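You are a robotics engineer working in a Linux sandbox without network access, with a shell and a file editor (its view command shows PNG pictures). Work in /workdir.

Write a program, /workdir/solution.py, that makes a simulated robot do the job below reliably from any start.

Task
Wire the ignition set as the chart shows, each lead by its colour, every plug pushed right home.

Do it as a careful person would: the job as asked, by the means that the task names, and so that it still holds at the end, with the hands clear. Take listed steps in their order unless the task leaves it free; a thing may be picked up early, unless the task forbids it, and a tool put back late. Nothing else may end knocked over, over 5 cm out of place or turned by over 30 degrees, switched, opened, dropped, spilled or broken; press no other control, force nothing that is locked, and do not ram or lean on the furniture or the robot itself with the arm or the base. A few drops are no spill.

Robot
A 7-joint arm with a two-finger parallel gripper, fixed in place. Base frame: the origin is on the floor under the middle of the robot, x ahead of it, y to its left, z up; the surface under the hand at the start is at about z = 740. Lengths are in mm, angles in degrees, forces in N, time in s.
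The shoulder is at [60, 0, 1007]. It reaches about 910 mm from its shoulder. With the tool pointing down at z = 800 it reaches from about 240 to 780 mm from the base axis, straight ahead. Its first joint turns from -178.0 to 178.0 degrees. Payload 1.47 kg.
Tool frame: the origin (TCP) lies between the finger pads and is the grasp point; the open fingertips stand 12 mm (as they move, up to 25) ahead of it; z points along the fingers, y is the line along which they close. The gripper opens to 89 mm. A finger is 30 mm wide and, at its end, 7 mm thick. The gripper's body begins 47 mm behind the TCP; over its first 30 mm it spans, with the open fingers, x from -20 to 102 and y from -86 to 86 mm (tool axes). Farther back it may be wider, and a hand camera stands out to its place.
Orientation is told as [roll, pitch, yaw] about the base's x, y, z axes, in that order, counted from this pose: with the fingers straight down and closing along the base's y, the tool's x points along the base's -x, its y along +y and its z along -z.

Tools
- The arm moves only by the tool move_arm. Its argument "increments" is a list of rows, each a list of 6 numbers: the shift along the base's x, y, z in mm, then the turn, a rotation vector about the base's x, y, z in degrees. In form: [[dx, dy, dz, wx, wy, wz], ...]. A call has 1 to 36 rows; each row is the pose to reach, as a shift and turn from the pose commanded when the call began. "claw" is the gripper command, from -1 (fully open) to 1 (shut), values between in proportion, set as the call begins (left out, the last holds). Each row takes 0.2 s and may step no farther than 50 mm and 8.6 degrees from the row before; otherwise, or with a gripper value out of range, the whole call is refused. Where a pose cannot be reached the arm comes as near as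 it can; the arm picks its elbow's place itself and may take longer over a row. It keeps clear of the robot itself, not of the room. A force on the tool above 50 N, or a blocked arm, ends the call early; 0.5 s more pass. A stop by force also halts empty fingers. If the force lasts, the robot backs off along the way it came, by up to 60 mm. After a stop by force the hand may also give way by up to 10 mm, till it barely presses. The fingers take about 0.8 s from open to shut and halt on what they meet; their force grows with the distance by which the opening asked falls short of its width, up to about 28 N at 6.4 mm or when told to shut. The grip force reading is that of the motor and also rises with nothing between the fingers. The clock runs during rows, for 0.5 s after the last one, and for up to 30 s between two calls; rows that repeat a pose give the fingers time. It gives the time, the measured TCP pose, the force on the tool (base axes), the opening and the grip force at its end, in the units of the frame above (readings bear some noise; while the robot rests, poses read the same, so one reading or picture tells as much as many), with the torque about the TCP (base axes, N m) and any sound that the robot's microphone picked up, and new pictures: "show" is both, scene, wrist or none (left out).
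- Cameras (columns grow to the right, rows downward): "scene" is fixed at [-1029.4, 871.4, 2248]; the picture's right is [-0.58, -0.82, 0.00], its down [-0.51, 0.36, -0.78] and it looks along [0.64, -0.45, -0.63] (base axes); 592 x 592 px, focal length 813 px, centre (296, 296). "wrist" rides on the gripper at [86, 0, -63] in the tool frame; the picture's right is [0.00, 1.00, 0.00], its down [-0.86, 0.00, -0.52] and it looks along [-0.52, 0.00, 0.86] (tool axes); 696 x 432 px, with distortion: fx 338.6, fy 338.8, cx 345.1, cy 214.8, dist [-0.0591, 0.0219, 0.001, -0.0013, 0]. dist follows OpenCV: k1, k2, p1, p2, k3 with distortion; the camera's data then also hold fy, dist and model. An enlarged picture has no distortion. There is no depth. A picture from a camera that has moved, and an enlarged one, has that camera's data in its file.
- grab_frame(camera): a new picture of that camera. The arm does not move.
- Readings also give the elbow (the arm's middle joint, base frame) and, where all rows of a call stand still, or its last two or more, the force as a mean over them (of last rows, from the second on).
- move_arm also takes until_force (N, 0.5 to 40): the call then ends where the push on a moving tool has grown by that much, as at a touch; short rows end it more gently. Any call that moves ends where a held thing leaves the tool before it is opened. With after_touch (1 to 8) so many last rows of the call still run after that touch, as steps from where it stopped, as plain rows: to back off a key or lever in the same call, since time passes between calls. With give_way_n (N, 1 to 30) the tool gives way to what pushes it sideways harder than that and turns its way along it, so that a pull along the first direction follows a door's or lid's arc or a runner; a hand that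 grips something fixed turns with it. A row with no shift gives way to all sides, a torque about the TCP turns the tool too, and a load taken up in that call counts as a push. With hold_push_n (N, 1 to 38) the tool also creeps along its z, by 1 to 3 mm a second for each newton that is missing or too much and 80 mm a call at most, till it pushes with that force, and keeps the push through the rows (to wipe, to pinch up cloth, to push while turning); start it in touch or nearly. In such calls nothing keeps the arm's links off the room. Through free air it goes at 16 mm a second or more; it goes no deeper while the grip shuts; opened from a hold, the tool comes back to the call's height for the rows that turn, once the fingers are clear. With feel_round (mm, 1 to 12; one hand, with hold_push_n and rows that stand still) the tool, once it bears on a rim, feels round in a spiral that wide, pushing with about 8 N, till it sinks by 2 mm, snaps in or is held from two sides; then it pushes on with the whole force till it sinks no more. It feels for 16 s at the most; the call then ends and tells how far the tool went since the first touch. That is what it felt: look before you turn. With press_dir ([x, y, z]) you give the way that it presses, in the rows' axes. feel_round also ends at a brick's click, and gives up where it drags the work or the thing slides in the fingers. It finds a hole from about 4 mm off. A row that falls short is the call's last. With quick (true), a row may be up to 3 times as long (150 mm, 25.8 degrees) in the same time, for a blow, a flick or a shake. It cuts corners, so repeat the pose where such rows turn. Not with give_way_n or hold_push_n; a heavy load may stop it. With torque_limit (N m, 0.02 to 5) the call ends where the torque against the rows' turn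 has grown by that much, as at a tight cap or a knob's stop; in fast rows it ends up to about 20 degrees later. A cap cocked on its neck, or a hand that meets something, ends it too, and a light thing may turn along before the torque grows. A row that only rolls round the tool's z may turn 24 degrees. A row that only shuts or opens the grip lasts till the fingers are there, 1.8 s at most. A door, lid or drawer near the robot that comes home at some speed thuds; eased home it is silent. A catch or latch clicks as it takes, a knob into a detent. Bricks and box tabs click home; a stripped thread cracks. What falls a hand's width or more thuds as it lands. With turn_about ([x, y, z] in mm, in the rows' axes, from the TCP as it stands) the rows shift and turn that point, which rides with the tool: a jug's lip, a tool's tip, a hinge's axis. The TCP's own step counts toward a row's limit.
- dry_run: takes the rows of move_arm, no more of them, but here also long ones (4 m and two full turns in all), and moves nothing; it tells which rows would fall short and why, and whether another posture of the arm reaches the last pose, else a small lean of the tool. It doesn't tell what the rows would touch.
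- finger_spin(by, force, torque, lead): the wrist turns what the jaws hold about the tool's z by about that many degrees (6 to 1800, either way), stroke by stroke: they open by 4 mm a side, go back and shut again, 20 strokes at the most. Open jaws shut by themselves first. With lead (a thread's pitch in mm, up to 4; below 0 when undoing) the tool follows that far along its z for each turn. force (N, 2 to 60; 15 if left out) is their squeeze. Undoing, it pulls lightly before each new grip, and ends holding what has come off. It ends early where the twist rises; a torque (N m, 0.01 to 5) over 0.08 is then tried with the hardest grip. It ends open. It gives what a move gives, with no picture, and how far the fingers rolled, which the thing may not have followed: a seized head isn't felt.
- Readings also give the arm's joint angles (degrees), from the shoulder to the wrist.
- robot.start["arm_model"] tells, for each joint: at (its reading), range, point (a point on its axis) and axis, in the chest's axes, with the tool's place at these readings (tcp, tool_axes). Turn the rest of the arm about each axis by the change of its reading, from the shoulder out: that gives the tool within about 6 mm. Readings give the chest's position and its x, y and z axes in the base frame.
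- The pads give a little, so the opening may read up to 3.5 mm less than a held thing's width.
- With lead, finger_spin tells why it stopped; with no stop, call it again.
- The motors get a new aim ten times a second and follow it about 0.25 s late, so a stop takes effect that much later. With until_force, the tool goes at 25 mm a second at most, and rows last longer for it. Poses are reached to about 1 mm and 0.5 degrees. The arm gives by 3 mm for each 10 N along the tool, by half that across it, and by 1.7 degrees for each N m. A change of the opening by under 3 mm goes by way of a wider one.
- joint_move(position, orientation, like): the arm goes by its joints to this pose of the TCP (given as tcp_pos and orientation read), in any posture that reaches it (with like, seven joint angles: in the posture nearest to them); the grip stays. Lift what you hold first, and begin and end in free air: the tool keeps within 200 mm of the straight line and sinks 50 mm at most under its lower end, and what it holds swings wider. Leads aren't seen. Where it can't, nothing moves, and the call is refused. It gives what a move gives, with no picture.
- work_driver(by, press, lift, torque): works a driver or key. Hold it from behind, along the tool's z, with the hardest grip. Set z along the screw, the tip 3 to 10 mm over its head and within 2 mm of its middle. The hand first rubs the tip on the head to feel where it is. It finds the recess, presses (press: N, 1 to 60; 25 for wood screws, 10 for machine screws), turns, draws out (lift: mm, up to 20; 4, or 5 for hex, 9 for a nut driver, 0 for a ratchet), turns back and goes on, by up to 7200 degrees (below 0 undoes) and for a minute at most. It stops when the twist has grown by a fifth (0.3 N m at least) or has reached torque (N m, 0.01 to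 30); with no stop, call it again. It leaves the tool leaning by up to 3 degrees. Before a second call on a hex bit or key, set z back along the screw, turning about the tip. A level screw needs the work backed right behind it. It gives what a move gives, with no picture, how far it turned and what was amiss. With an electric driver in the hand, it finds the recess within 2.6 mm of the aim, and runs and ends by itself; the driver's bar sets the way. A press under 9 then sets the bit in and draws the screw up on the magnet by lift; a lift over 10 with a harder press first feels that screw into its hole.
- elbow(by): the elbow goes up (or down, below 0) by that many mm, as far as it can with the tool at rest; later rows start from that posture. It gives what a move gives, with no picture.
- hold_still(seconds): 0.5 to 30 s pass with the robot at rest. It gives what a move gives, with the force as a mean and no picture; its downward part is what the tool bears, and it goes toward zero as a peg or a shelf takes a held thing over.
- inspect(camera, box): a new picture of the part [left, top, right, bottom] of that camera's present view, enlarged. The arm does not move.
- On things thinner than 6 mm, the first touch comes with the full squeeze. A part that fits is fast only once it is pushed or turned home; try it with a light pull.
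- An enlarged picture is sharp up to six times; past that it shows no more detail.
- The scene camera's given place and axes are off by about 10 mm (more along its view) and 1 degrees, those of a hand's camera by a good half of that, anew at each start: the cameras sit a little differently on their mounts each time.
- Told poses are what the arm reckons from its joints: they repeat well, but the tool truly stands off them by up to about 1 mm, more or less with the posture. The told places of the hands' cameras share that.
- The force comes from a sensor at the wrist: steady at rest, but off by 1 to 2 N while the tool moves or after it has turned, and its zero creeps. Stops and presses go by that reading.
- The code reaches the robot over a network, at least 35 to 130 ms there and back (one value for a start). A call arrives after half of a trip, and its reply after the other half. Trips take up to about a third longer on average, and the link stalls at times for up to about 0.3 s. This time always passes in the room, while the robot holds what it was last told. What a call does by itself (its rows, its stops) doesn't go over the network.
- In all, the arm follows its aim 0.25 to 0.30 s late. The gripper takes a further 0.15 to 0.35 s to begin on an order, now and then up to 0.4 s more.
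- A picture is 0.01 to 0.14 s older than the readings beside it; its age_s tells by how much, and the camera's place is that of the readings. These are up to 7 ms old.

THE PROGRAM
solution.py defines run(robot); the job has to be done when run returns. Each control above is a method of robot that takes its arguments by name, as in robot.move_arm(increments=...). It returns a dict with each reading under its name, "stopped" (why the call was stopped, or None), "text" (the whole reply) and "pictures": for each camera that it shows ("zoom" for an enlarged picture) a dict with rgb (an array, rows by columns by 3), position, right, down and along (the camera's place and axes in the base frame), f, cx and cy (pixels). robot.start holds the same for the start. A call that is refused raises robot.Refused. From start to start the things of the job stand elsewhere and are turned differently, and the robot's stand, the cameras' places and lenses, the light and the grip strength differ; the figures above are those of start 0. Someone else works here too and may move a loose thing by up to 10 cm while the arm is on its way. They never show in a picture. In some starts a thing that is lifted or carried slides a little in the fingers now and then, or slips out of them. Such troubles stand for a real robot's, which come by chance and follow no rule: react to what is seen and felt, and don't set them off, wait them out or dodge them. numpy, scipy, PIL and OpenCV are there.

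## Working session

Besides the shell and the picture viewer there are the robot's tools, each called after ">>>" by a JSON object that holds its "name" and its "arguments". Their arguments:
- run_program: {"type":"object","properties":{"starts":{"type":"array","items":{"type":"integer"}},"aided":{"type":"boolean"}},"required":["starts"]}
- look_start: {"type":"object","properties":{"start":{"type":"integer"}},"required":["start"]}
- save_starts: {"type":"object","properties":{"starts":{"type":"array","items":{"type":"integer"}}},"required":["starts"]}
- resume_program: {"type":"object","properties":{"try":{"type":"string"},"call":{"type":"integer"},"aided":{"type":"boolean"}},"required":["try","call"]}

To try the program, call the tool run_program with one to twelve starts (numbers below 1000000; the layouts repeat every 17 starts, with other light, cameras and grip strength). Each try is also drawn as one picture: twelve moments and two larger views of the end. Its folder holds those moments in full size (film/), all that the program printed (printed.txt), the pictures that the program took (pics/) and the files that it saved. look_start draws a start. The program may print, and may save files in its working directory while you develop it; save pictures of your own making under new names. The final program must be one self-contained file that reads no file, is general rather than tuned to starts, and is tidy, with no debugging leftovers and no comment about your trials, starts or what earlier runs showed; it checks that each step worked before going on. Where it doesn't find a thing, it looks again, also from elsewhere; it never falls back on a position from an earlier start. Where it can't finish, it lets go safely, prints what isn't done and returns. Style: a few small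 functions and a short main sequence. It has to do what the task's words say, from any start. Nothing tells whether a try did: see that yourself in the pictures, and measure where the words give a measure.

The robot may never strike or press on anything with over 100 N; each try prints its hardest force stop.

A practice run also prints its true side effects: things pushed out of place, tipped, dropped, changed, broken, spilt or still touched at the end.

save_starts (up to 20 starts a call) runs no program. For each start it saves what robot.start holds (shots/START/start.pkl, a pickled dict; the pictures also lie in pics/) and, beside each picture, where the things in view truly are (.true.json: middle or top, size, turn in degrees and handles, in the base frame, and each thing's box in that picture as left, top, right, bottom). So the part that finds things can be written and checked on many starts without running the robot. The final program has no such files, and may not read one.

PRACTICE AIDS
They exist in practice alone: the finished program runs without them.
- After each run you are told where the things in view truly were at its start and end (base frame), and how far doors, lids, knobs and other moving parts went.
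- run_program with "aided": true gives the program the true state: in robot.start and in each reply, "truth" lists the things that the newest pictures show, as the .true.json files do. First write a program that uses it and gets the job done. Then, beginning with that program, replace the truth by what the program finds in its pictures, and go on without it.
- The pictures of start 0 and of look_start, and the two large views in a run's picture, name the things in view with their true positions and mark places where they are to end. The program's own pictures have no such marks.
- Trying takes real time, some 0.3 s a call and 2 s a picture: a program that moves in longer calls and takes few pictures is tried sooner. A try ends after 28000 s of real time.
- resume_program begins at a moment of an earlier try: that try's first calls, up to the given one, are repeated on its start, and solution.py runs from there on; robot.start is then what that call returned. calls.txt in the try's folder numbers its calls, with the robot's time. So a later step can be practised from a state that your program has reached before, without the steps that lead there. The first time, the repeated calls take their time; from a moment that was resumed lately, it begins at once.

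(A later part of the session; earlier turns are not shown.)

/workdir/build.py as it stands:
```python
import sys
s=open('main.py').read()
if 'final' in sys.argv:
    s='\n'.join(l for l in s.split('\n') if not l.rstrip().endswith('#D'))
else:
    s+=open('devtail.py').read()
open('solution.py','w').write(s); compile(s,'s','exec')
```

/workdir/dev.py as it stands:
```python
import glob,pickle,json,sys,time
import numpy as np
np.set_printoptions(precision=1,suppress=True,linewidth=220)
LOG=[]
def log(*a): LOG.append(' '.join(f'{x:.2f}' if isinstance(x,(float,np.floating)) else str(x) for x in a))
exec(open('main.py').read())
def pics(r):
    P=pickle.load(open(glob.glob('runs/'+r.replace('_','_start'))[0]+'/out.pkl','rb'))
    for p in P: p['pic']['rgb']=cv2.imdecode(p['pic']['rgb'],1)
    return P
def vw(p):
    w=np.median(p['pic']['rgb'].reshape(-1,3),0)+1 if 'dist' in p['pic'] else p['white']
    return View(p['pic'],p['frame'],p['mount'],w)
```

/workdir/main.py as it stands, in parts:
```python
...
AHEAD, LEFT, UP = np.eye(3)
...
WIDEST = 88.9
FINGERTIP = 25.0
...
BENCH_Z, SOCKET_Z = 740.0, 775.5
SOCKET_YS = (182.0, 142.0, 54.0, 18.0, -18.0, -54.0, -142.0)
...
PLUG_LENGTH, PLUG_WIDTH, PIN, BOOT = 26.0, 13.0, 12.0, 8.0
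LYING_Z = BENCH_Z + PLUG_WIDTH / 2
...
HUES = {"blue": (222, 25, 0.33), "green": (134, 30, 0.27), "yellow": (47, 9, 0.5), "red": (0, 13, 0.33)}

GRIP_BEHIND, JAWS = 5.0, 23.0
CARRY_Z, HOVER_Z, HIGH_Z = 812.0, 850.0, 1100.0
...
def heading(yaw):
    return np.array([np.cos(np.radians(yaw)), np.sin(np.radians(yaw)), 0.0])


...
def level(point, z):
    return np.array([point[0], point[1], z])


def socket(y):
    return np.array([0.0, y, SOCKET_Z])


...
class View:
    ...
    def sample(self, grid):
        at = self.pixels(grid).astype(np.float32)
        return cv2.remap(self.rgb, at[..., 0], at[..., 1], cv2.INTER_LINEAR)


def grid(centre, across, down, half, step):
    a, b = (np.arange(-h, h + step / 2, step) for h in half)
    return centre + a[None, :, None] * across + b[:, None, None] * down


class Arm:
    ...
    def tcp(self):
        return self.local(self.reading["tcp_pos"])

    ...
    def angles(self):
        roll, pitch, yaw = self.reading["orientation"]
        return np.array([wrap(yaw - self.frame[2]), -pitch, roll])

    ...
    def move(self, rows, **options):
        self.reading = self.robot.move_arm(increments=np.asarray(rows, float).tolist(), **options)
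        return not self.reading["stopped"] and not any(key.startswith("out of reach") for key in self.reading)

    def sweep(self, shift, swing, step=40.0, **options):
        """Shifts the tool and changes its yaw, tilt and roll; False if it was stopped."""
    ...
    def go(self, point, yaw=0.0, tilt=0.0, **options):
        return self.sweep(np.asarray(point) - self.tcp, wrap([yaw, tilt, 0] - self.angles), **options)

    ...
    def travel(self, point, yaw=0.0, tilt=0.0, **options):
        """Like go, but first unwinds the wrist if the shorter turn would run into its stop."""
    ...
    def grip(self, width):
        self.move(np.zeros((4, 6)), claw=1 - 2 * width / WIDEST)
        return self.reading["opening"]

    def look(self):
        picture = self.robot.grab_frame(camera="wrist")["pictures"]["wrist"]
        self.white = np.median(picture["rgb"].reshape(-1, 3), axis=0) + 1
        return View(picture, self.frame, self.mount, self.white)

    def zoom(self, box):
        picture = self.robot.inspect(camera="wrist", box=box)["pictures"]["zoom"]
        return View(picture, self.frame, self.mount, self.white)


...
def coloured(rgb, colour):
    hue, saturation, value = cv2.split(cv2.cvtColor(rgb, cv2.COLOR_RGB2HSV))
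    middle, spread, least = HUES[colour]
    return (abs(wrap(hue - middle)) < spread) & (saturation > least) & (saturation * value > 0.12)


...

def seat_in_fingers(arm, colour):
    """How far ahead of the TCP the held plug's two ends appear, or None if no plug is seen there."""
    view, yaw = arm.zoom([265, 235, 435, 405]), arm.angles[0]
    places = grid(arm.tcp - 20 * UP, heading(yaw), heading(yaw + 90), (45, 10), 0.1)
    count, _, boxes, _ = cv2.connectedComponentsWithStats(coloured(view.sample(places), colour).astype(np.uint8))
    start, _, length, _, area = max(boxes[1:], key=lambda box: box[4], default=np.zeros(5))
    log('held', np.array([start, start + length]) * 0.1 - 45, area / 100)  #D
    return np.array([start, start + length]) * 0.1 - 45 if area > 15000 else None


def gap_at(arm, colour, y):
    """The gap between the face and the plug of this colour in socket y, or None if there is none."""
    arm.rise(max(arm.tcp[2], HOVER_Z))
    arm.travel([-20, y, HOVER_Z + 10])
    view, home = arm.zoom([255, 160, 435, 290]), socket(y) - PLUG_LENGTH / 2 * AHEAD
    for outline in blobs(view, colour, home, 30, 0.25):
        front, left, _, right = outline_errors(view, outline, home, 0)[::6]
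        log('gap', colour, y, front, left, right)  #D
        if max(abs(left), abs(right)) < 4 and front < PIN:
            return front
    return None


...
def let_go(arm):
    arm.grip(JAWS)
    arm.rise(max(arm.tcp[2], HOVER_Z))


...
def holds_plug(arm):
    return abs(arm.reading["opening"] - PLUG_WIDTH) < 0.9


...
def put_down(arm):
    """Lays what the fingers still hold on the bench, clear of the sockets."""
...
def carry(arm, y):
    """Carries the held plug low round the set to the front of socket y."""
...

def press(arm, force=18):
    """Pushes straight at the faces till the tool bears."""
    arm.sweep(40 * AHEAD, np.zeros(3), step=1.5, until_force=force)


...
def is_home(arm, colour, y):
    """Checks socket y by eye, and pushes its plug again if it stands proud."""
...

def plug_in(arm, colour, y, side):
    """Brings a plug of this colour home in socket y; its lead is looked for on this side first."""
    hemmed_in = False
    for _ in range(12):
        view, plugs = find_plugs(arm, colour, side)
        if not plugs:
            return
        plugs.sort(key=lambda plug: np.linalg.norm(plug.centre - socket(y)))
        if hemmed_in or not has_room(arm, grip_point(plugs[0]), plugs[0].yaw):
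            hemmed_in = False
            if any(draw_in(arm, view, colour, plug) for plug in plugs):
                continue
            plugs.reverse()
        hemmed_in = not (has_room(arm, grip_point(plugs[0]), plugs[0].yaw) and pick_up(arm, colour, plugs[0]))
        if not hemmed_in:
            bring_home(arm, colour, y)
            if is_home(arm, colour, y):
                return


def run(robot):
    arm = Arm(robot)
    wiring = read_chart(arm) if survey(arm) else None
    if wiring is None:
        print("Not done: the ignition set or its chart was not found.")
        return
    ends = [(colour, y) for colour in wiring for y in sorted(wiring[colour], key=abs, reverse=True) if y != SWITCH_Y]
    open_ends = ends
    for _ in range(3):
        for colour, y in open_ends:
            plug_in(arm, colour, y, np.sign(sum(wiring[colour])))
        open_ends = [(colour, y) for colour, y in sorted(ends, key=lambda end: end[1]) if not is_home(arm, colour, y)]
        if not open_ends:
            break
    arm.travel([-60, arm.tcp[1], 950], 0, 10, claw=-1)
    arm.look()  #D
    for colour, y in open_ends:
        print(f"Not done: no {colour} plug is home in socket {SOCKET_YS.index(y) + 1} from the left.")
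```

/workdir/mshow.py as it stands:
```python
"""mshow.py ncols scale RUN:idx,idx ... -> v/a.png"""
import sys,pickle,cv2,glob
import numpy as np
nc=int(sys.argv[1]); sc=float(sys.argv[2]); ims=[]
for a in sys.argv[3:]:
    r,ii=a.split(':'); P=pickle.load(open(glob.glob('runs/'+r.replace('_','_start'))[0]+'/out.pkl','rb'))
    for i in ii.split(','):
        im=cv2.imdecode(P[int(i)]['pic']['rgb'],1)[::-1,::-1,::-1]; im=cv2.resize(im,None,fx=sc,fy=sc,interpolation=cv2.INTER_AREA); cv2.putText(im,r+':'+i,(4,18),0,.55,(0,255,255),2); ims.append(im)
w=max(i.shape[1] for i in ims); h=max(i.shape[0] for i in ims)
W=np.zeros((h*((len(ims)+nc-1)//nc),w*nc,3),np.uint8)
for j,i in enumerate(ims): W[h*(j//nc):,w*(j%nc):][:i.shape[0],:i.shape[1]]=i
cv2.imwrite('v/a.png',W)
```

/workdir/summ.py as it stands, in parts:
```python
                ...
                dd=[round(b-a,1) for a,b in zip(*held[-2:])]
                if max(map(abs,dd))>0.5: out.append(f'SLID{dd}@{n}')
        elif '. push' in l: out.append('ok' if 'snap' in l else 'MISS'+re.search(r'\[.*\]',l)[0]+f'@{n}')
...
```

```bash
cd /workdir && sed -n 40,150p runs/014_start11/log.txt | cut -c1-230
```

```text
28 t43 move_4 claw=0.48 -> [-77. 209. 850.4] y-10 t-0 F[0 0 0] o22.7 J[30 11 2 124 0 45 -138] 
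29 t45 move_5 -> [-78.2 209.1 786.8] y-11 t-0 F[1 0 0] o22.7 J[30 19 2 126 -1 36 -136] 
30 t48 move_12 until=4 -> [-77.9 209.5 765.9] y-11 t-0 F[0 0 0] o22.7 J[32 22 0 126 0 33 -137] 
31 t50 move_4 claw=1 -> [-77.9 209.5 766.1] y-11 t-0 F[0 0 0] o13.2 J[32 22 0 126 0 33 -137] 
32 inspect #11 b[-74.2 209.2 747. ] y-11 t90
   . held [-14.2 26.1] 503.29
33 t52 move_5 -> [-77.7 209. 812. ] y-11 t-0 F[0 0 0] o13.2 J[32 16 0 125 0 39 -137] 
34 t53 move_3 -> [-77.6 209.4 811.5] y-0 t-0 F[-1 0 0] o13.2 J[30 16 2 125 -1 39 -147] 
35 t54 move_4 -> [-75. 142.1 812.3] y-0 t-0 F[-1 0 0] o13.2 J[24 11 0 132 0 37 -156] 
36 t56 move_3 -> [-44.7 141.5 812.4] y-0 t0 F[0 0 0] o13.2 J[23 15 0 126 0 38 -156] 
37 inspect #12 b[-41.2 141.2 792. ] y-0 t96
   . held [-14.6 25.3] 523.62
38 t57 move_3 -> [-34. 142.5 794.2] y-0 t-0 F[0 0 0] o13.2 J[22 19 0 124 0 37 -158] 
39 t61 move_28 until=18 -> [-18.6 143. 794.6] y0 t-0 F[2 2 -2] o12.7 J[21 21 1 120 0 39 -159] STOP stopped in row 16: the force on the tool changed by as much as was ask {'stopped in row 16': "the force on the tool changed by as m
   . push [-0.6 1. -1. ] None
40 t63 move_4 claw=0.48 -> [-20.2 141.8 794.9] y0 t-0 F[0 0 0] o23.2 J[22 21 0 121 0 39 -158] 
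41 t64 move_3 -> [-19.7 142.5 850.2] y0 t-0 F[0 0 0] o23.2 J[21 15 1 119 0 47 -158] 
42 t65 move_2 -> [-19.7 142.5 849.8] y0 t-0 F[0 0 0] o23.2 J[21 15 1 119 0 47 -158] 
43 t66 move_2 -> [-20.6 141.8 860.8] y-0 t0 F[0 0 0] o23.2 J[21 13 1 119 0 48 -157] 
44 inspect #13 b[-15.2 143.2 774. ] y-0 t95
   . gap blue 142.00 2.34 -0.21 0.17
45 t67 move_2 claw=0.48 -> [-20.5 142. 849.6] y0 t0 F[0 0 0] o23.2 J[21 14 1 119 0 46 -158] 
46 t70 move_12 until=5 -> [-20.2 142.3 795.3] y0 t-0 F[0 0 0] o23.2 J[21 21 2 121 -1 39 -158] 
47 t72 move_4 claw=1 -> [-20.4 143.2 795.7] y-0 t-0 F[-1 2 0] o12.7 J[21 21 2 121 -1 39 -157] 
48 t74 move_28 until=20 -> [-18.3 143. 796. ] y0 t-1 F[-1 3 0] o12.7 J[20 21 2 119 0 40 -158] STOP stopped in row 9: the force on the tool changed by as much as was aske {'heard': 'snap', 'stopped in row 9': "the force on the tool
49 t76 move_4 claw=0.48 -> [-18.3 141.7 795.8] y0 t-0 F[0 0 0] o23.2 J[20 21 2 120 -1 39 -158] 
50 t78 move_3 -> [-17.7 141.8 849.7] y0 t-0 F[0 0 0] o23.2 J[20 15 2 118 -1 46 -158] 
51 t79 move_2 -> [-17.9 141.7 849.9] y0 t-0 F[0 0 0] o23.2 J[20 15 2 118 -1 47 -158] 
52 t80 move_2 -> [-20.4 142. 859.8] y0 t-0 F[0 0 0] o23.2 J[20 14 2 118 -1 48 -158] 
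53 inspect #14 b[-14.2 143.2 775. ] y-0 t94
   . gap blue 142.00 0.57 -0.20 0.15
54 t82 move_2 claw=-1 -> [-20.4 142. 859.7] y-0 t-0 F[0 0 0] o88.8 J[20 14 2 118 -1 48 -157] 
55 t84 move_7 -> [-29.9 320.9 1010.5] y0 t-10 F[0 0 0] o88.8 J[30 31 10 67 1 90 -141] 
56 grab_frame #15 r[-20.2 327.2 746. ] y19 t90 r[-41.2 378.2 746. ] y17 t90
   . blob blue [-13.9 248.6] -23 err -0.23 0.20 boot 0.35 False
   . blob blue [-4.3 125.8] -5 err -1.56 0.43 boot 0.50 True
57 t86 move_6 -> [-18.8 250. 850. ] y-23 t-0 F[1 0 0] o88.8 J[30 24 2 106 -1 51 -124] 
58 grab_frame #16 b[-14.2 250.2 746. ] y-23 t90 r[-20.2 327.2 746. ] y19 t90
   . blob blue [-13.7 248.1] -22 err 1.09 0.59 boot 0.36 False
   . clutter 0
59 t88 move_4 claw=0.48 -> [-18.4 250.3 850.2] y-23 t-0 F[1 0 0] o23.2 J[30 23 2 106 -1 50 -124] 
60 t90 move_5 -> [-18.1 249.9 786.7] y-22 t-0 F[1 0 0] o23.2 J[30 30 3 108 -2 42 -124] 
61 t93 move_12 until=4 -> [-18.6 250. 766. ] y-22 t-0 F[0 0 0] o23.2 J[30 32 3 108 -2 40 -124] 
62 t95 move_4 claw=1 -> [-18.5 250. 766.2] y-23 t-0 F[0 0 0] o12.7 J[30 32 3 108 -2 40 -123] 
63 inspect #17 b[-15.2 248.2 746. ] y-23 t90
   . held [-13.2 25.3] 482.75
64 t96 move_5 -> [-18.3 249.2 811.7] y-23 t-0 F[0 0 0] o12.7 J[29 27 3 108 -2 45 -124] 
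65 t98 move_4 -> [-75.7 249.9 811.7] y0 t0 F[0 0 0] o12.7 J[27 20 9 120 -4 41 -141] 
66 t100 move_9 -> [-74.4 53.4 812.6] y0 t0 F[-1 0 0] o12.7 J[10 6 3 138 0 35 -166] 
67 t102 move_3 -> [-45.4 54.2 812.1] y-0 t-0 F[-1 0 0] o12.7 J[10 11 3 132 -1 38 -166] 
68 inspect #18 b[-41.2 54.2 783. ] y-0 t111
   . held [-20.7 15.8] 462.41
69 t103 move_4 -> [-79.9 54.5 812.1] y-0 t0 F[0 0 0] o12.7 J[10 6 4 139 0 35 -165] 
70 t104 move_3 -> [-80.2 54.2 786.3] y-0 t0 F[0 0 1] o12.7 J[11 9 3 140 -2 31 -164] 
71 t106 move_11 until=4 -> [-79.6 54.1 778.9] y-0 t-0 F[1 0 1] o12.7 J[14 11 0 140 0 30 -166] STOP stopped in row 7: the force on the tool changed by as much as was aske {'stopped in row 7': "the force on the tool changed by as mu
72 t107 move_2 -> [-79.3 54. 779.4] y-0 t-0 F[1 0 1] o12.7 J[14 11 0 140 0 30 -166] 
73 t109 move_4 claw=0.48 -> [-79.3 54. 779.4] y-0 t-0 F[0 0 0] o23.2 J[14 11 0 140 0 30 -166] 
74 t110 move_3 -> [-79.6 53.7 850.1] y-0 t-0 F[0 0 0] o23.2 J[14 0 0 138 0 42 -166] 
75 t111 move_2 -> [-79.7 53.8 849.9] y-0 t-0 F[0 0 0] o23.2 J[14 0 0 138 0 42 -166] 
76 t112 move_3 -> [-20.6 53.7 860.3] y-0 t-0 F[0 0 0] o23.2 J[12 9 0 124 0 46 -168] 
77 inspect #19 b[-62.2 44.2 746. ] y-38 t90
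78 t114 move_2 claw=-1 -> [-20.1 53.7 860.5] y0 t-0 F[0 0 0] o88.8 J[12 9 0 124 0 46 -168] 
79 t117 move_9 -> [-30.5 321.1 1009.8] y-0 t-10 F[0 0 0] o88.8 J[29 31 12 68 0 90 -141] 
80 grab_frame #20 r[-38.2 305.2 746. ] y57 t90 r[-72.2 341.2 746. ] y59 t90
   . blob blue [-4.7 125.8] -5 err -1.60 0.37 boot 0.48 True
   . blob blue [-61.6 43.6] -37 err 0.02 0.36 boot 0.36 False
81 t120 move_9 -> [-65.1 45.6 849.8] y-37 t-0 F[1 0 0] o88.8 J[12 3 0 135 0 43 -131] 
82 grab_frame #21 b[-62.2 44.2 746. ] y-38 t90 b[-14.2 143.2 775. ] y-0 t93
   . blob blue [-61.5 42.7] -38 err 0.75 0.44 boot 0.37 False
   . clutter 0
83 t122 move_4 claw=0.48 -> [-65.1 46. 849.7] y-37 t-0 F[1 0 -1] o23.2 J[12 3 0 135 0 43 -131] 
84 t124 move_5 -> [-65.7 45.6 787.2] y-38 t0 F[1 0 -1] o23.2 J[16 11 -4 137 1 32 -130] 
85 t127 move_12 until=4 -> [-65.4 45.7 765.4] y-38 t0 F[0 0 0] o23.2 J[16 14 -3 137 1 28 -130] 
86 t129 move_4 claw=1 -> [-65.4 45.8 766.7] y-38 t0 F[0 0 0] o13.2 J[16 14 -3 137 1 28 -130] 
87 inspect #22 b[-63.2 43.2 747. ] y-38 t90
   . held [-13.8 24.8] 502.05
88 t130 move_5 -> [-65.3 46. 811. ] y-38 t0 F[0 0 0] o13.2 J[16 8 -3 137 0 36 -130] 
89 t132 move_6 -> [-75.2 45.7 812.7] y-0 t-0 F[-1 0 1] o12.7 J[13 6 0 139 0 36 -167] 
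90 t133 move_2 -> [-75. 53.7 811.6] y0 t-0 F[-1 0 0] o12.7 J[13 6 0 138 0 36 -166] 
91 t134 move_3 -> [-45.1 53.9 811.7] y0 t-0 F[-1 0 1] o12.7 J[12 11 0 132 0 37 -167] 
92 inspect #23 b[-42.2 54.2 792. ] y-0 t90
   . held [-13.9 24.1] 487.18
93 t136 move_3 -> [-33.2 54.5 796.6] y0 t-0 F[-2 0 0] o12.7 J[12 15 0 130 0 36 -168] 
94 t140 move_28 until=18 -> [-16.4 55.4 796.2] y-0 t-0 F[-1 1 0] o12.7 J[12 18 0 126 0 37 -168] STOP stopped in row 18: the force on the tool changed by as much as was ask {'heard': 'snap', 'stopped in row 18': "the force on the t
   . push [1.6 1.4 0. ] snap
95 t142 move_4 claw=0.48 -> [-15.9 54.4 796.5] y-0 t-0 F[0 0 0] o23.2 J[12 17 0 126 0 37 -168] 
96 t143 move_3 -> [-16. 54.7 850.6] y-0 t0 F[0 0 0] o23.2 J[11 11 1 124 0 45 -168] 
97 t144 move_2 -> [-16. 54.6 850.3] y-0 t-0 F[0 0 0] o23.2 J[11 11 1 124 0 45 -168] 
98 t145 move_2 -> [-20.3 54. 859.7] y-0 t-0 F[0 0 0] o23.2 J[11 9 1 125 0 46 -168] 
99 inspect #24 b[-13.2 55.2 776. ] y-0 t90
   . gap blue 54.00 -0.15 -0.46 0.17
100 t147 move_2 claw=-1 -> [-20.1 54. 859.7] y-0 t-0 F[0 0 0] o88.8 J[11 9 1 125 0 46 -168] 
101 t155 move_36 -> [-19.6 53.8 860. ] y76 t-0 F[2 0 -2] o88.8 J[36 10 -24 125 5 46 112] 
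102 t156 move_3 -> [-20. 54.3 860. ] y60 t-0 F[2 -1 -1] o88.8 J[37 10 -25 125 6 46 128] 
103 t159 move_12 -> [-30.7 -320.4 1009.8] y0 t-10 F[0 0 0] o88.8 J[6 24 -45 85 11 86 141] 
104 grab_frame #25 g[78.8 -262.8 746. ] y2 t90 y[205.8 -336.8 746. ] y-38 t90
   . blob green [79.3 -263.9] -2 err 0.56 0.49 boot 0.50 False
   . draw [-18.4 -276.3 743. ] 14 [-130. 0. 0.] 0
105 t162 move_6 claw=0.48 -> [-18.1 -275.8 849.6] y13 t0 F[1 0 0] o22.7 J[9 22 -38 114 18 49 128] 
106 t163 move_5 -> [-17.8 -276.2 787.3] y14 t-0 F[1 0 0] o22.7 J[6 29 -34 116 24 42 124] 
107 t167 move_14 until=4 -> [-18.4 -277. 764.8] y14 t-0 F[0 0 0] o22.7 J[4 32 -32 116 26 40 122] STOP stopped in row 14: the force on the tool changed by as much as was ask {'stopped in row 14': "the force on the tool changed by a
108 t168 move_2 -> [-18.5 -277. 764.8] y14 t-0 F[0 0 0] o22.7 J[4 32 -32 116 26 40 122] 
109 t169 move_4 claw=1 -> [-18.5 -277. 764.7] y14 t-0 F[0 0 0] o3.5 J[4 32 -32 116 26 40 122] 
110 t170 move_2 -> [-18.7 -277. 772.7] y14 t-0 F[0 0 -1] o3.5 J[5 31 -33 116 25 40 123] 
111 t176 move_15 until=5 -> [-148.1 -276.9 773. ] y14 t-0 F[0 -1 0] o3.5 J[8 14 -41 141 18 30 118] 
112 t178 move_4 claw=0.48 -> [-148.1 -276.9 773. ] y14 t-0 F[0 0 0] o22.4 J[8 14 -41 141 18 30 118] 
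113 t180 move_3 -> [-148.6 -277.2 850.1] y14 t-0 F[0 0 0] o22.4 J[14 -2 -48 140 -2 42 134] 
114 t181 move_2 claw=-1 -> [-148.5 -277.3 850.2] y14 t-0 F[0 0 0] o88.8 J[14 -2 -48 140 -2 42 134] 
115 t184 move_7 -> [-29.9 -319.5 1010. ] y-0 t-10 F[0 0 0] o88.8 J[6 24 -45 85 10 86 141] 
116 grab_frame #26 g[-19.2 -282.8 746. ] y-5 t90 y[205.8 -336.8 746. ] y-38 t90
   . blob green [-19. -284.5] -5 err 0.45 0.25 boot 0.33 False
```

```bash
cd /workdir && for d in runs/014_start*; do echo $d; grep -B1 '\. gap' $d/log.txt | grep -v '^--' | paste - - | tail -7 | sed 's/inspect//; s/ \+/ /g' | cut -c1-110; done; ls runs/014_start11; ls runs/014_start11/pics | head -3
```

```text
runs/014_start11
280 #55 y[-13.2 -140.8 776. ] y-0 t90	 . gap yellow -142.00 -0.92 -1.94 -1.86
283 #56 y[-14.2 -52.8 775. ] y-0 t93	 . gap yellow -54.00 -0.24 -0.73 0.43
286 #57 r[-13.2 -16.8 776. ] y-0 t90	 . gap red -18.00 -1.40 -0.69 0.15
289 #58 g[-13.2 19.2 775. ] y-0 t92	 . gap green 18.00 -0.41 -0.20 0.16
292 #59 b[-13.2 55.2 776. ] y-1 t90	 . gap blue 54.00 -0.98 -0.70 0.41
295 #60 b[-14.2 143.2 775. ] y-0 t93	 . gap blue 142.00 -0.21 -0.45 0.41
298 #61 r[-13.2 183.2 776. ] y-0 t90	 . gap red 182.00 -0.91 -0.23 0.18
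runs/014_start12
228 #48 y[-13. -141.1 776. ] y0 t90	 . gap yellow -142.00 -0.26 -1.43 -1.35
231 #49 y[-13. -52.1 776. ] y0 t90	 . gap yellow -54.00 -0.46 -0.57 0.29
234 #50 r[-13. -16.7 776. ] y0 t91	 . gap red -18.00 -0.25 -0.38 0.11
237 #51 g[-13. 18.7 776. ] y1 t90	 . gap green 18.00 -0.23 -0.11 0.08
240 #52 b[-13. 55.4 775. ] y0 t92	 . gap blue 54.00 0.01 -0.37 0.35
243 #53 b[-13.1 143.1 776. ] y0 t90	 . gap blue 142.00 -0.49 -0.12 0.09
246 #54 r[-13.1 182.7 776. ] y0 t90	 . gap red 182.00 -0.27 0.15 -0.18
runs/014_start13
278 #55 y[-13.9 -142.6 777. ] y0 t88	 . gap yellow -142.00 0.32 -0.87 -1.94
281 #56 y[-12.9 -54.6 776. ] y0 t90	 . gap yellow -54.00 0.55 -0.10 -0.45
284 #57 r[-12.9 -18.6 776. ] y0 t90	 . gap red -18.00 0.02 0.13 -0.69
287 #58 g[-12.9 17.4 776. ] y1 t90	 . gap green 18.00 0.30 0.13 -0.44
290 #59 b[-12.9 53.4 776. ] y0 t90	 . gap blue 54.00 0.06 -0.38 -0.18
293 #60 b[-12.9 141.4 776. ] y0 t90	 . gap blue 142.00 -0.20 -0.11 -0.20
296 #61 r[-12.9 181.4 776. ] y0 t90	 . gap red 182.00 -0.25 -0.13 0.08
runs/014_start16
309 #56 y[-12.5 -140. 777. ] y0 t87	 . gap yellow -142.00 -0.37 -2.19 -2.08
312 #57 y[-12.6 -52.3 776. ] y0 t90	 . gap yellow -54.00 -0.39 -0.40 -0.12
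315 #58 r[-11.9 -16.2 776. ] y0 t90	 . gap red -18.00 -0.64 -0.46 0.19
318 #59 g[-12.7 19.8 776. ] y0 t90	 . gap green 18.00 0.12 -0.43 0.16
321 #60 b[-12. 55.9 776. ] y0 t89	 . gap blue 54.00 -0.36 -0.43 0.16
324 #61 b[-12.9 144.3 776. ] y0 t90	 . gap blue 142.00 -0.41 0.07 -0.35
327 #62 r[-12.9 183.9 776. ] y0 t90	 . gap red 182.00 -0.64 0.08 -0.11
runs/014_start5
235 #47 y[-12.7 -142.4 776. ] y-0 t91	 . gap yellow -142.00 -0.29 -2.60 -1.19
238 #48 y[-12.7 -54.8 776. ] y-0 t91	 . gap yellow -54.00 -0.01 -0.09 -0.19
241 #49 r[-12.7 -18. 776. ] y-0 t90	 . gap red -18.00 -0.23 -0.32 0.04
244 #50 g[-12.7 17.4 776. ] y-0 t90	 . gap green 18.00 0.02 -0.07 0.04
247 #51 b[-12. 53.4 776. ] y-0 t91	 . gap blue 54.00 -0.51 -0.08 0.05
250 #52 b[-12.7 141.8 776. ] y-0 t90	 . gap blue 142.00 -0.05 -0.08 -0.20
253 #53 r[-12.7 181.4 776. ] y-0 t91	 . gap red 182.00 0.05 -0.07 -0.20
runs/014_start8
227 #48 y[-12.2 -141.2 776. ] y-0 t90	 . gap yellow -142.00 -0.46 -0.04 -1.26
230 #49 y[-12.2 -52.1 776. ] y-0 t90	 . gap yellow -54.00 -0.23 -0.35 0.05
233 #50 r[-12.2 -16.8 776. ] y-0 t90	 . gap red -18.00 -0.43 -0.07 -0.22
236 #51 g[-12.2 20. 775. ] y-0 t92	 . gap green 18.00 0.30 0.17 -0.22
239 #52 b[-12.2 55.4 777. ] y-0 t88	 . gap blue 54.00 -1.00 -0.07 -0.48
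242 #53 b[-12.1 143. 776. ] y-0 t90	 . gap blue 142.00 -0.71 0.41 -0.46
245 #54 r[-11.4 183.3 776. ] y-0 t91	 . gap red 182.00 -0.44 -0.10 0.05
calls.txt
film
film.png
log.txt
out.pkl
pics
printed.txt
solution.py
000_scene.json
000_scene.png
000_wrist.json
```

```bash
cd /workdir && python mshow.py 6 0.5 014_11:11,12,17,18,22,23 014_13:0 >/dev/null; grep -n -B1 '\. held' runs/014_start13/log.txt runs/014_start16/log.txt | grep -v '^--' | paste - - | sed 's/runs.014_start//g; s/.log.txt//g; s/ \+/ /g' | cut -c1-130
```

```text
13-75-56 inspect #13 b[-63.9 226.4 747. ] y26 t90	13:76: . held [-13.6 24.3] 425.61
13-81-61 inspect #14 b[-41.9 142.4 792. ] y0 t90	13:82: . held [-13. 23.8] 480.04
13-105-78 inspect #18 b[-56.9 261.4 747. ] y36 t90	13:106: . held [-16.1 18.3] 350.92
13-111-83 inspect #19 b[-40.9 55.4 787. ] y0 t91	13:112: . held [-16.3 18.2] 435.31
13-164-126 inspect #25 g[-50.9 -303.6 747. ] y-22 t90	13:165: . held [-13.2 23.9] 465.65
13-170-131 inspect #26 g[-41.9 18.4 792. ] y0 t90	13:171: . held [-12.2 24.4] 421.88
13-209-160 inspect #31 y[56.1 -309.6 747. ] y1 t90	13:210: . held [-18.4 23.3] 462.20
13-215-165 inspect #32 y[-40.9 -141.6 792. ] y0 t90	13:216: . held [-13. 24.1] 447.43
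13-238-183 inspect #36 y[-77.9 -133.6 747. ] y51 t88	13:239: . held [-15.4 20.3] 392.75
13-244-188 inspect #37 y[-40.9 -141.6 788. ] y0 t88	13:245: . held [-15.4 19.4] 405.74
13-268-205 inspect #41 y[27.1 -347.6 747. ] y-24 t90	13:269: . held [-13.9 24.4] 472.46
13-274-210 inspect #42 y[-39.9 -53.6 793. ] y0 t91	13:275: . held [-12.3 24.7] 456.27
13-317-241 inspect #47 r[49.1 326.4 747. ] y17 t90	13:318: . held [-13.5 23.8] 487.69
13-323-246 inspect #48 r[-41.9 182.4 793. ] y0 t90	13:324: . held [-13.5 23.8] 495.57
13-348-263 inspect #52 r[42.1 384.4 747. ] y22 t90	13:349: . held [-13.9 22.9] 451.80
13-354-268 inspect #53 r[-42.9 -17.6 792. ] y0 t90	13:355: . held [-13.8 22.9] 472.97
16-57-42 inspect #11 b[-30. 220.6 747. ] y-17 t90	16:58: . held [-13.2 26.8] 532.51
16-63-47 inspect #12 b[-39.7 142.8 793. ] y0 t90	16:64: . held [-13.3 25.8] 508.29
16-87-64 inspect #16 b[30.8 282.9 747. ] y-1 t89	16:88: . held [-17.1 18.9] 457.94
16-93-69 inspect #17 b[-40.3 54.4 789. ] y0 t89	16:94: . held [-16.7 19. ] 452.42
16-149-115 inspect #23 g[-42.7 -287.8 747. ] y-9 t90	16:150: . held [-16.1 20. ] 447.50
16-155-120 inspect #24 g[-40.3 17.7 788. ] y0 t91	16:156: . held [-16.3 19.7] 438.94
16-227-176 inspect #31 y[-52.6 -256.7 747. ] y0 t90	16:228: . held [-16.2 26.6] 521.68
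16-233-181 inspect #32 y[-38.6 -142.1 793. ] y0 t90	16:234: . held [-12. 26.2] 496.67
16-257-200 inspect #36 y[-67.6 -145.7 754. ] y25 t87	16:258: . held [-12.2 28.3] 482.52
16-263-205 inspect #37 y[-41.4 -142.1 796. ] y0 t87	16:264: . held [-11. 28.6] 510.66
16-290-224 inspect #41 y[-10.8 -311.1 747. ] y-16 t90	16:291: . held [-14.4 24.1] 508.32
16-296-229 inspect #42 y[-40.9 -53.8 792. ] y0 t90	16:297: . held [-14.1 24. ] 488.36
16-355-272 inspect #48 r[-49.8 237.6 747. ] y0 t90	16:356: . held [-14.7 25.3] 527.71
16-361-277 inspect #49 r[-39.8 182.4 792. ] y0 t90	16:362: . held [-13.6 25.9] 524.37
16-386-294 inspect #53 r[-1.1 311.9 747. ] y0 t90	16:387: . held [-15.4 25.1] 524.32
16-392-299 inspect #54 r[-40.2 -17.7 792. ] y0 t90	16:393: . held [-14.8 25.2] 514.75
```

```bash
cd /workdir && python mshow.py 4 0.6 014_11:11,12,17,18 014_13:31,32 014_16:31,32 && python -c "
import cv2; print(cv2.imread('v/a.png').shape)"
```

```text
(520, 1672, 3)
```

View /workdir/v/a.png

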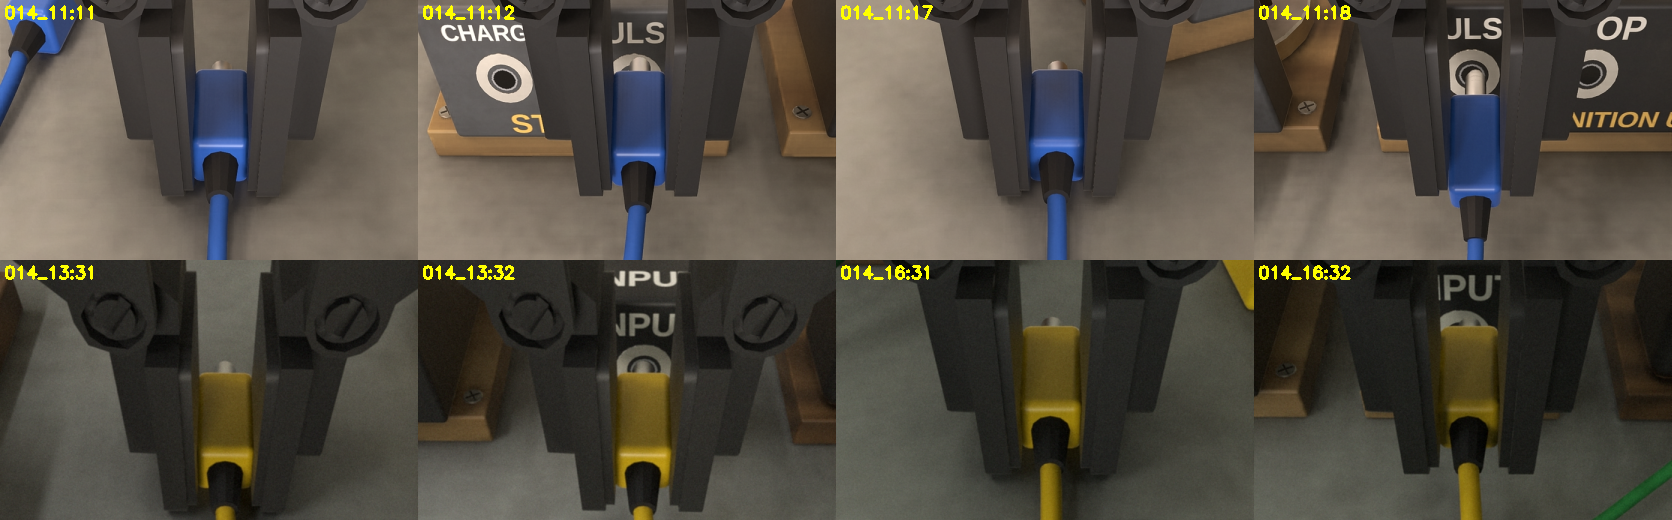

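```bash
cd /workdir && cat > t7.py <<'E'
from dev import *
import sys
ims=[]
for r,i,colour,y in [('014_11',55,'yellow',-142),('014_5',47,'yellow',-142),('014_16',56,'yellow',-142),('014_13',55,'yellow',-142),('014_8',48,'yellow',-142),('014_12',48,'yellow',-142)]:
    p=pics(r)[i]; v=vw(p); home=socket(y)-13*AHEAD
    pl=grid(home,-LEFT,-AHEAD,(30,30),0.25); rgb=v.sample(pl); m=coloured(rgb,colour)
    a=np.clip(rgb*110,0,255).astype(np.uint8); b=a.copy(); b[m]=(255,0,255)
    h,s,val=cv2.split(cv2.cvtColor(rgb,cv2.COLOR_RGB2HSV))
    print(r,'plug',h[110:130,110:130].mean(),s[110:130,110:130].mean(),'board',np.median(h[75:95,170:220]),np.median(s[75:95,170:220]))
    ims.append(np.vstack([a,b]))
cv2.imwrite('v/a.png',np.hstack(ims)[...,::-1])
E
python t7.py
```

```text
014_11 plug 47.42709 0.74310803 board 206.86047 0.05102481
014_5 plug 48.01324 0.77581704 board 48.625862 0.055644803
014_16 plug 49.15008 0.7709506 board 72.1411 0.095376305
014_13 plug 48.582245 0.759066 board 216.20854 0.08331531
014_8 plug 48.35451 0.76081955 board 225.22475 0.09348015
014_12 plug 47.539974 0.76160246 board 218.11917 0.10353723
```

View /workdir/v/a.png

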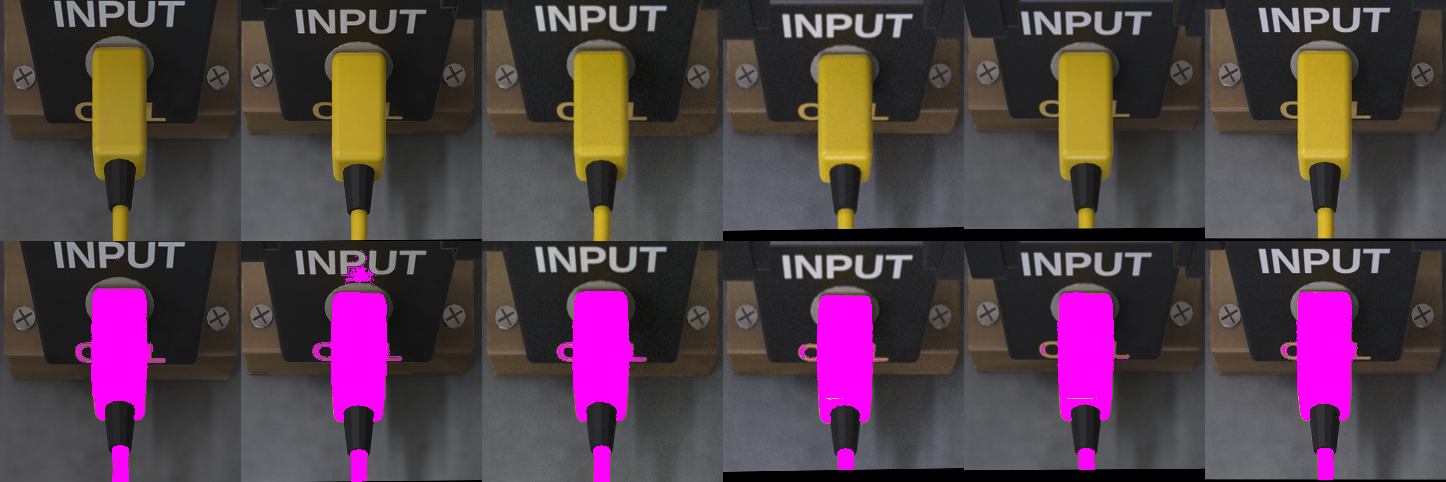

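```bash
cd /workdir && cp main.py main_014.py && python - <<'E'
s=open('main.py').read()
a=s.index('def seat_in_fingers'); b=s.index('def gap_at')
s=s[:a]+'''def held_front(arm, colour):
    """How far ahead of the TCP the held plug's front appears; nan if no plug is seen there."""
    view, yaw = arm.zoom([265, 235, 435, 405]), arm.angles[0]
    places = grid(arm.tcp - 20 * UP, heading(yaw), heading(yaw + 90), (45, 4), 0.1)
    along = np.flatnonzero(coloured(view.sample(places), colour).mean(axis=0) > 0.8)
    body = max(np.split(along, np.flatnonzero(np.diff(along) > 20) + 1), key=len)
    log('held', np.array([body[0], body[-1]] if len(body) else [0, 0]) * 0.1 - 45, len(body))  #D
    return body[-1] * 0.1 - 45 if len(body) > 150 else np.nan


'''+s[b:]
s=s.replace('''"""The gap between the face and the plug of this colour in socket y, or None if there is none."""''','''"""The gap between the face and the plug of this colour in socket y; inf if there is no such plug."""''')
s=s.replace('''            return front
    return None
''','''            return front
    return np.inf
''')
a=s.index('def press(arm'); b=s.index('def plug_in')
s=s[:a]+'''def snapped(arm):
    log('push', arm.tcp, arm.reading.get('heard'))  #D
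    return "snap" in str(arm.reading.get("heard"))


def press(arm, force):
    """Pushes straight at the faces till the tool bears; True if the plug snaps in."""
    arm.sweep(40 * AHEAD, np.zeros(3), step=1.5, until_force=force)
    return snapped(arm)


def press_anew(arm, force):
    """Takes a new grip on a plug that stands in its socket, so that it can't be wedged, and pushes it."""
    arm.grip(JAWS)
    arm.grip(0)
    return holds_plug(arm) and press(arm, force)


def push_home(arm, home):
    """Pushes the held plug in, feeling round for the hole if need be; False if its pin stays outside."""
    before, entered = home - (PIN + 4) * AHEAD, home[0] - PIN / 3
    arm.go(before, step=10)
    if press(arm, 18):
        return True
    if arm.tcp[0] < entered:
        arm.go(before, step=10)
        arm.move(np.zeros((10, 6)), hold_push_n=18, press_dir=heading(arm.frame[2]).tolist(), feel_round=6)
        if snapped(arm):
            return True
    if arm.tcp[0] < entered:
        return False
    return any(press_anew(arm, force) for force in (20, 28)) or True


def bring_home(arm, colour, y):
    """Takes the plug just gripped from the bench to socket y, or lays it down again if that goes amiss."""
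    home = level([-PLUG_LENGTH / 2 - GRIP_BEHIND, y], arm.tcp[2] + SOCKET_Z + 0.5 - LYING_Z)
    gripped = held_front(arm, colour)
    if np.isfinite(gripped) and carry(arm, y) and abs(held_front(arm, colour) - gripped) < 3 and push_home(arm, home):
        let_go(arm)
    else:
        put_down(arm)


def check_socket(arm, colour, y):
    """Looks at socket y and pushes its plug again if it stands proud; returns the gap that is left."""
    gap = gap_at(arm, colour, y)
    for force in (20, 28):
        if HOME_GAP < gap < PIN:
            hold = socket(y) - (gap + PLUG_LENGTH / 2 + GRIP_BEHIND) * AHEAD + (FINGERTIP - 5) * UP
            arm.go(level(hold, HOVER_Z), claw=1 - 2 * JAWS / WIDEST)
            if arm.go(hold, step=5, until_force=5):
                press_anew(arm, force)
            let_go(arm)
            gap = gap_at(arm, colour, y)
    return gap


'''+s[b:]
s=s.replace("            if is_home(arm, colour, y):\n                return\n","            if check_socket(arm, colour, y) < PIN:\n                return\n")
s=s.replace("GRIP_BEHIND, JAWS = 5.0, 23.0","GRIP_BEHIND, JAWS, HOME_GAP = 5.0, 23.0, 1.5")
a=s.index('    open_ends = ends')
s=s[:a]+'''    gaps = dict.fromkeys(ends, np.inf)
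    for _ in range(3):
        for colour, y in ends:
            if gaps[colour, y] > PIN:
                plug_in(arm, colour, y, np.sign(sum(wiring[colour])))
        gaps = {(colour, y): check_socket(arm, colour, y) for colour, y in sorted(ends, key=lambda end: end[1])}
        if max(gaps.values()) <= HOME_GAP:
            break
    arm.travel([-60, 0, 950], 0, 10, claw=-1)
    arm.look()  #D
    for (colour, y), gap in gaps.items():
        if gap > HOME_GAP:
            print(f"Not done: no {colour} plug is home in socket {SOCKET_YS.index(y) + 1} from the left.")
'''
s=s.replace('''    if arm.tcp[0] < entered:
        return False
    return any(press_anew(arm, force) for force in (20, 28)) or True
''','''    if arm.tcp[0] < entered:
        return False
    if not press_anew(arm, 20):
        press_anew(arm, 28)
    return True
''')
open('main.py','w').write(s)
t=open('summ.py').read()
t=t.replace("if max(map(abs,dd))>0.5","if abs(dd[1])>1")
open('summ.py','w').write(t)
E
cat > t8.py <<'E'
from dev import *
import re
class A: pass
for d in sorted(glob.glob('runs/014_start*')):
    r=d[5:].replace('start',''); P=pics(r); L=open(d+'/log.txt').read().split('\n'); out=[]
    for i,l in enumerate(L):
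        if '. held' in l:
            m=re.search(r'#(\d+) (\w)',L[i-1]); p=P[int(m[1])]; colour={c[0]:c for c in HUES}[m[2]]
            a=A(); a.zoom=lambda box:vw(p); a.angles=p['angles']; a.tcp=p['tcp']
            f=held_front(a,colour); out.append(f"{m[2]}{f:.1f}/{LOG[-1].split()[-1]}")
    print(r,' | '.join(' '.join(out[i:i+2]) for i in range(0,len(out),2)))
E
python t8.py; python build.py
```

```text
014_11 b25.9/301 b25.1/327 | b25.2/297 b15.4/330 | b24.6/296 b24.0/294 | g26.2/300 g25.6/311 | y25.2/296 y25.0/289 | y24.5/294 y23.5/304 | r24.8/297 r25.3/294 | r24.8/301 r25.3/293
014_12 b24.9/301 b24.5/300 | b24.7/300 b24.5/310 | g17.6/274 g17.3/225 | y26.0/296 y25.0/293 | y25.0/299 y24.9/300 | r23.9/298 r24.1/293 | r24.1/297 r24.7/307
014_13 b24.0/176 b23.4/295 | bnan/125 b17.8/280 | g23.7/294 g24.2/284 | y23.1/290 y23.2/289 | y20.0/160 y18.6/268 | y24.2/298 y24.5/295 | r23.6/297 r23.1/297 | r22.7/294 r22.2/293
014_16 b26.5/303 b25.6/299 | b18.7/278 b18.6/278 | g19.7/280 g19.4/283 | y26.4/297 y25.9/298 | ynan/84 y28.4/300 | y23.8/292 y23.8/294 | r25.1/300 r25.7/302 | r24.4/300 r24.6/303
014_5 b24.5/296 b24.8/298 | b24.6/299 b25.4/302 | g24.4/296 g24.7/297 | y25.2/297 y24.5/295 | y23.7/298 y23.7/296 | r24.4/300 r24.3/298 | r24.4/296 r24.2/297
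014_8 b23.0/294 b22.5/294 | b22.9/284 b23.1/284 | g25.2/288 g24.9/301 | y9.8/151 y24.1/284 | y23.9/296 y23.3/290 | r23.4/297 r23.0/294 | r22.6/292 r23.2/287
```

```bash
cd /workdir && grep -B1 '\. held' runs/014_start8/log.txt | grep inspect | sed -n 7p; cat > t7.py <<'E'
from dev import *
ims=[]
for r,i,colour in [('014_13',13,'blue'),('014_13',18,'blue'),('014_13',36,'yellow'),('014_16',36,'yellow'),('014_8',int(sys.argv[1]),'yellow'),('014_12',int(sys.argv[2]),'green')]:
    p=pics(r)[i]; v=vw(p); yaw=p['angles'][0]
    pl=grid(p['tcp']-20*UP,-heading(yaw+90),-heading(yaw),(20,45),0.2); rgb=v.sample(pl); m=coloured(rgb,colour)
    a=np.clip(rgb*110,0,255).astype(np.uint8); b=a.copy(); b[m]=(255,0,255)
    ims.append(np.vstack([a,b]))
cv2.imwrite('v/a.png',np.hstack(ims)[...,::-1])
E
A=$(grep -B1 '\. held' runs/014_start8/log.txt | grep inspect | sed -n 7p | grep -o '#[0-9]*' | tr -d '#'); B=$(grep -B1 '\. held' runs/014_start12/log.txt | grep inspect | sed -n 6p | grep -o '#[0-9]*' | tr -d '#'); python t7.py $A $B
```

```text
141 inspect #30 y[29.5 -347. 747. ] y14 t90
```

View /workdir/v/a.png

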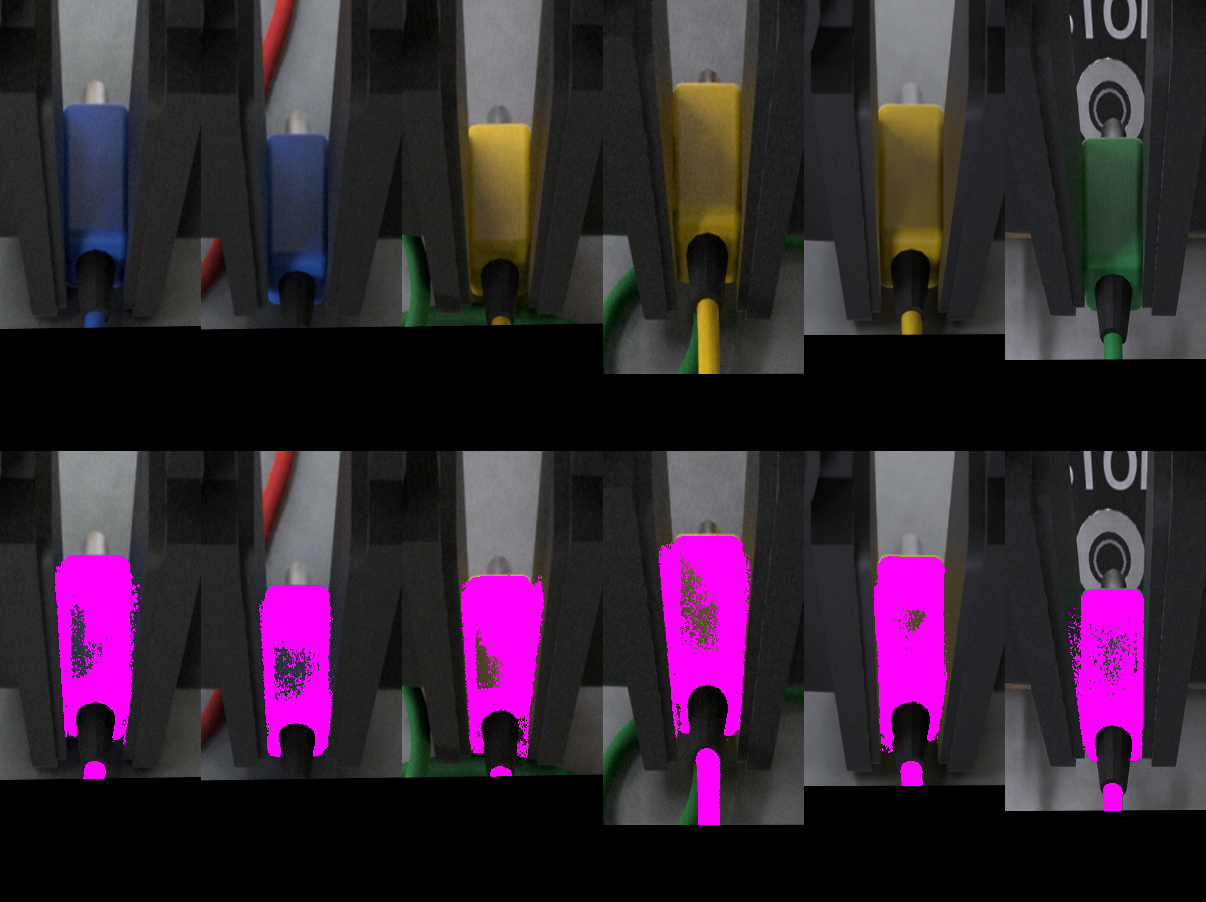

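```bash
cd /workdir && python - <<'E'
s=open('main.py').read()
a=s.index('def held_front'); b=s.index('def gap_at')
s=s[:a]+'''def held_front(arm, colour):
    """How far ahead of the TCP the held plug's front appears; nan if no plug is seen there."""
    view, yaw = arm.zoom([265, 235, 435, 405]), arm.angles[0]
    places = grid(arm.tcp - 20 * UP, heading(yaw), heading(yaw + 90), (45, 10), 0.1)
    _, patches = cv2.connectedComponents(coloured(view.sample(places), colour).astype(np.uint8))
    largest = np.bincount(patches[patches > 0], minlength=2)[1:].argmax() + 1
    body = np.flatnonzero((patches == largest).sum(axis=0) > 60)
    log('held', np.array([body[0], body[-1]] if len(body) else [0, 0]) * 0.1 - 45, len(body))  #D
    return body[-1] * 0.1 - 45 if len(body) > 120 else np.nan


'''+s[b:]
open('main.py','w').write(s)
E
python t8.py; python build.py
```

```text
014_11 b25.9/329 b25.2/347 | b25.2/319 b15.5/336 | b24.6/320 b24.0/319 | g26.2/323 g25.6/330 | y25.2/319 y25.0/313 | y24.6/312 y23.5/323 | r24.8/315 r25.3/324 | r24.8/318 r25.3/321
014_12 b24.9/326 b24.5/323 | b24.7/320 b24.5/329 | g17.7/290 g17.3/286 | y26.0/322 y25.0/318 | y25.1/320 y25.0/322 | r23.9/318 r24.1/317 | r24.1/315 r24.7/327
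014_13 b24.1/312 b23.4/320 | b18.1/277 b17.8/297 | g23.7/318 g24.2/313 | y23.2/316 y23.3/320 | y20.0/282 y18.6/294 | y24.2/322 y24.5/324 | r23.6/318 r23.1/323 | r22.7/312 r22.2/312
014_16 b26.6/337 b25.7/332 | b18.7/305 b18.6/300 | g19.8/309 g19.5/306 | y26.5/334 y26.0/324 | y28.1/335 y28.4/331 | y23.9/325 y23.8/327 | r25.1/346 r25.7/337 | r24.4/329 r24.6/332
014_5 b24.5/325 b24.8/325 | b24.7/325 b25.4/332 | g24.4/320 g24.7/323 | y25.2/314 y24.6/311 | y23.7/318 y23.7/322 | r24.4/328 r24.3/325 | r24.4/321 r24.2/324
014_8 b23.0/313 b22.5/317 | b23.0/312 b23.1/307 | g25.2/313 g24.9/323 | y23.9/304 y24.1/300 | y24.0/313 y23.3/314 | r23.4/320 r23.0/323 | r22.7/311 r23.2/316
```

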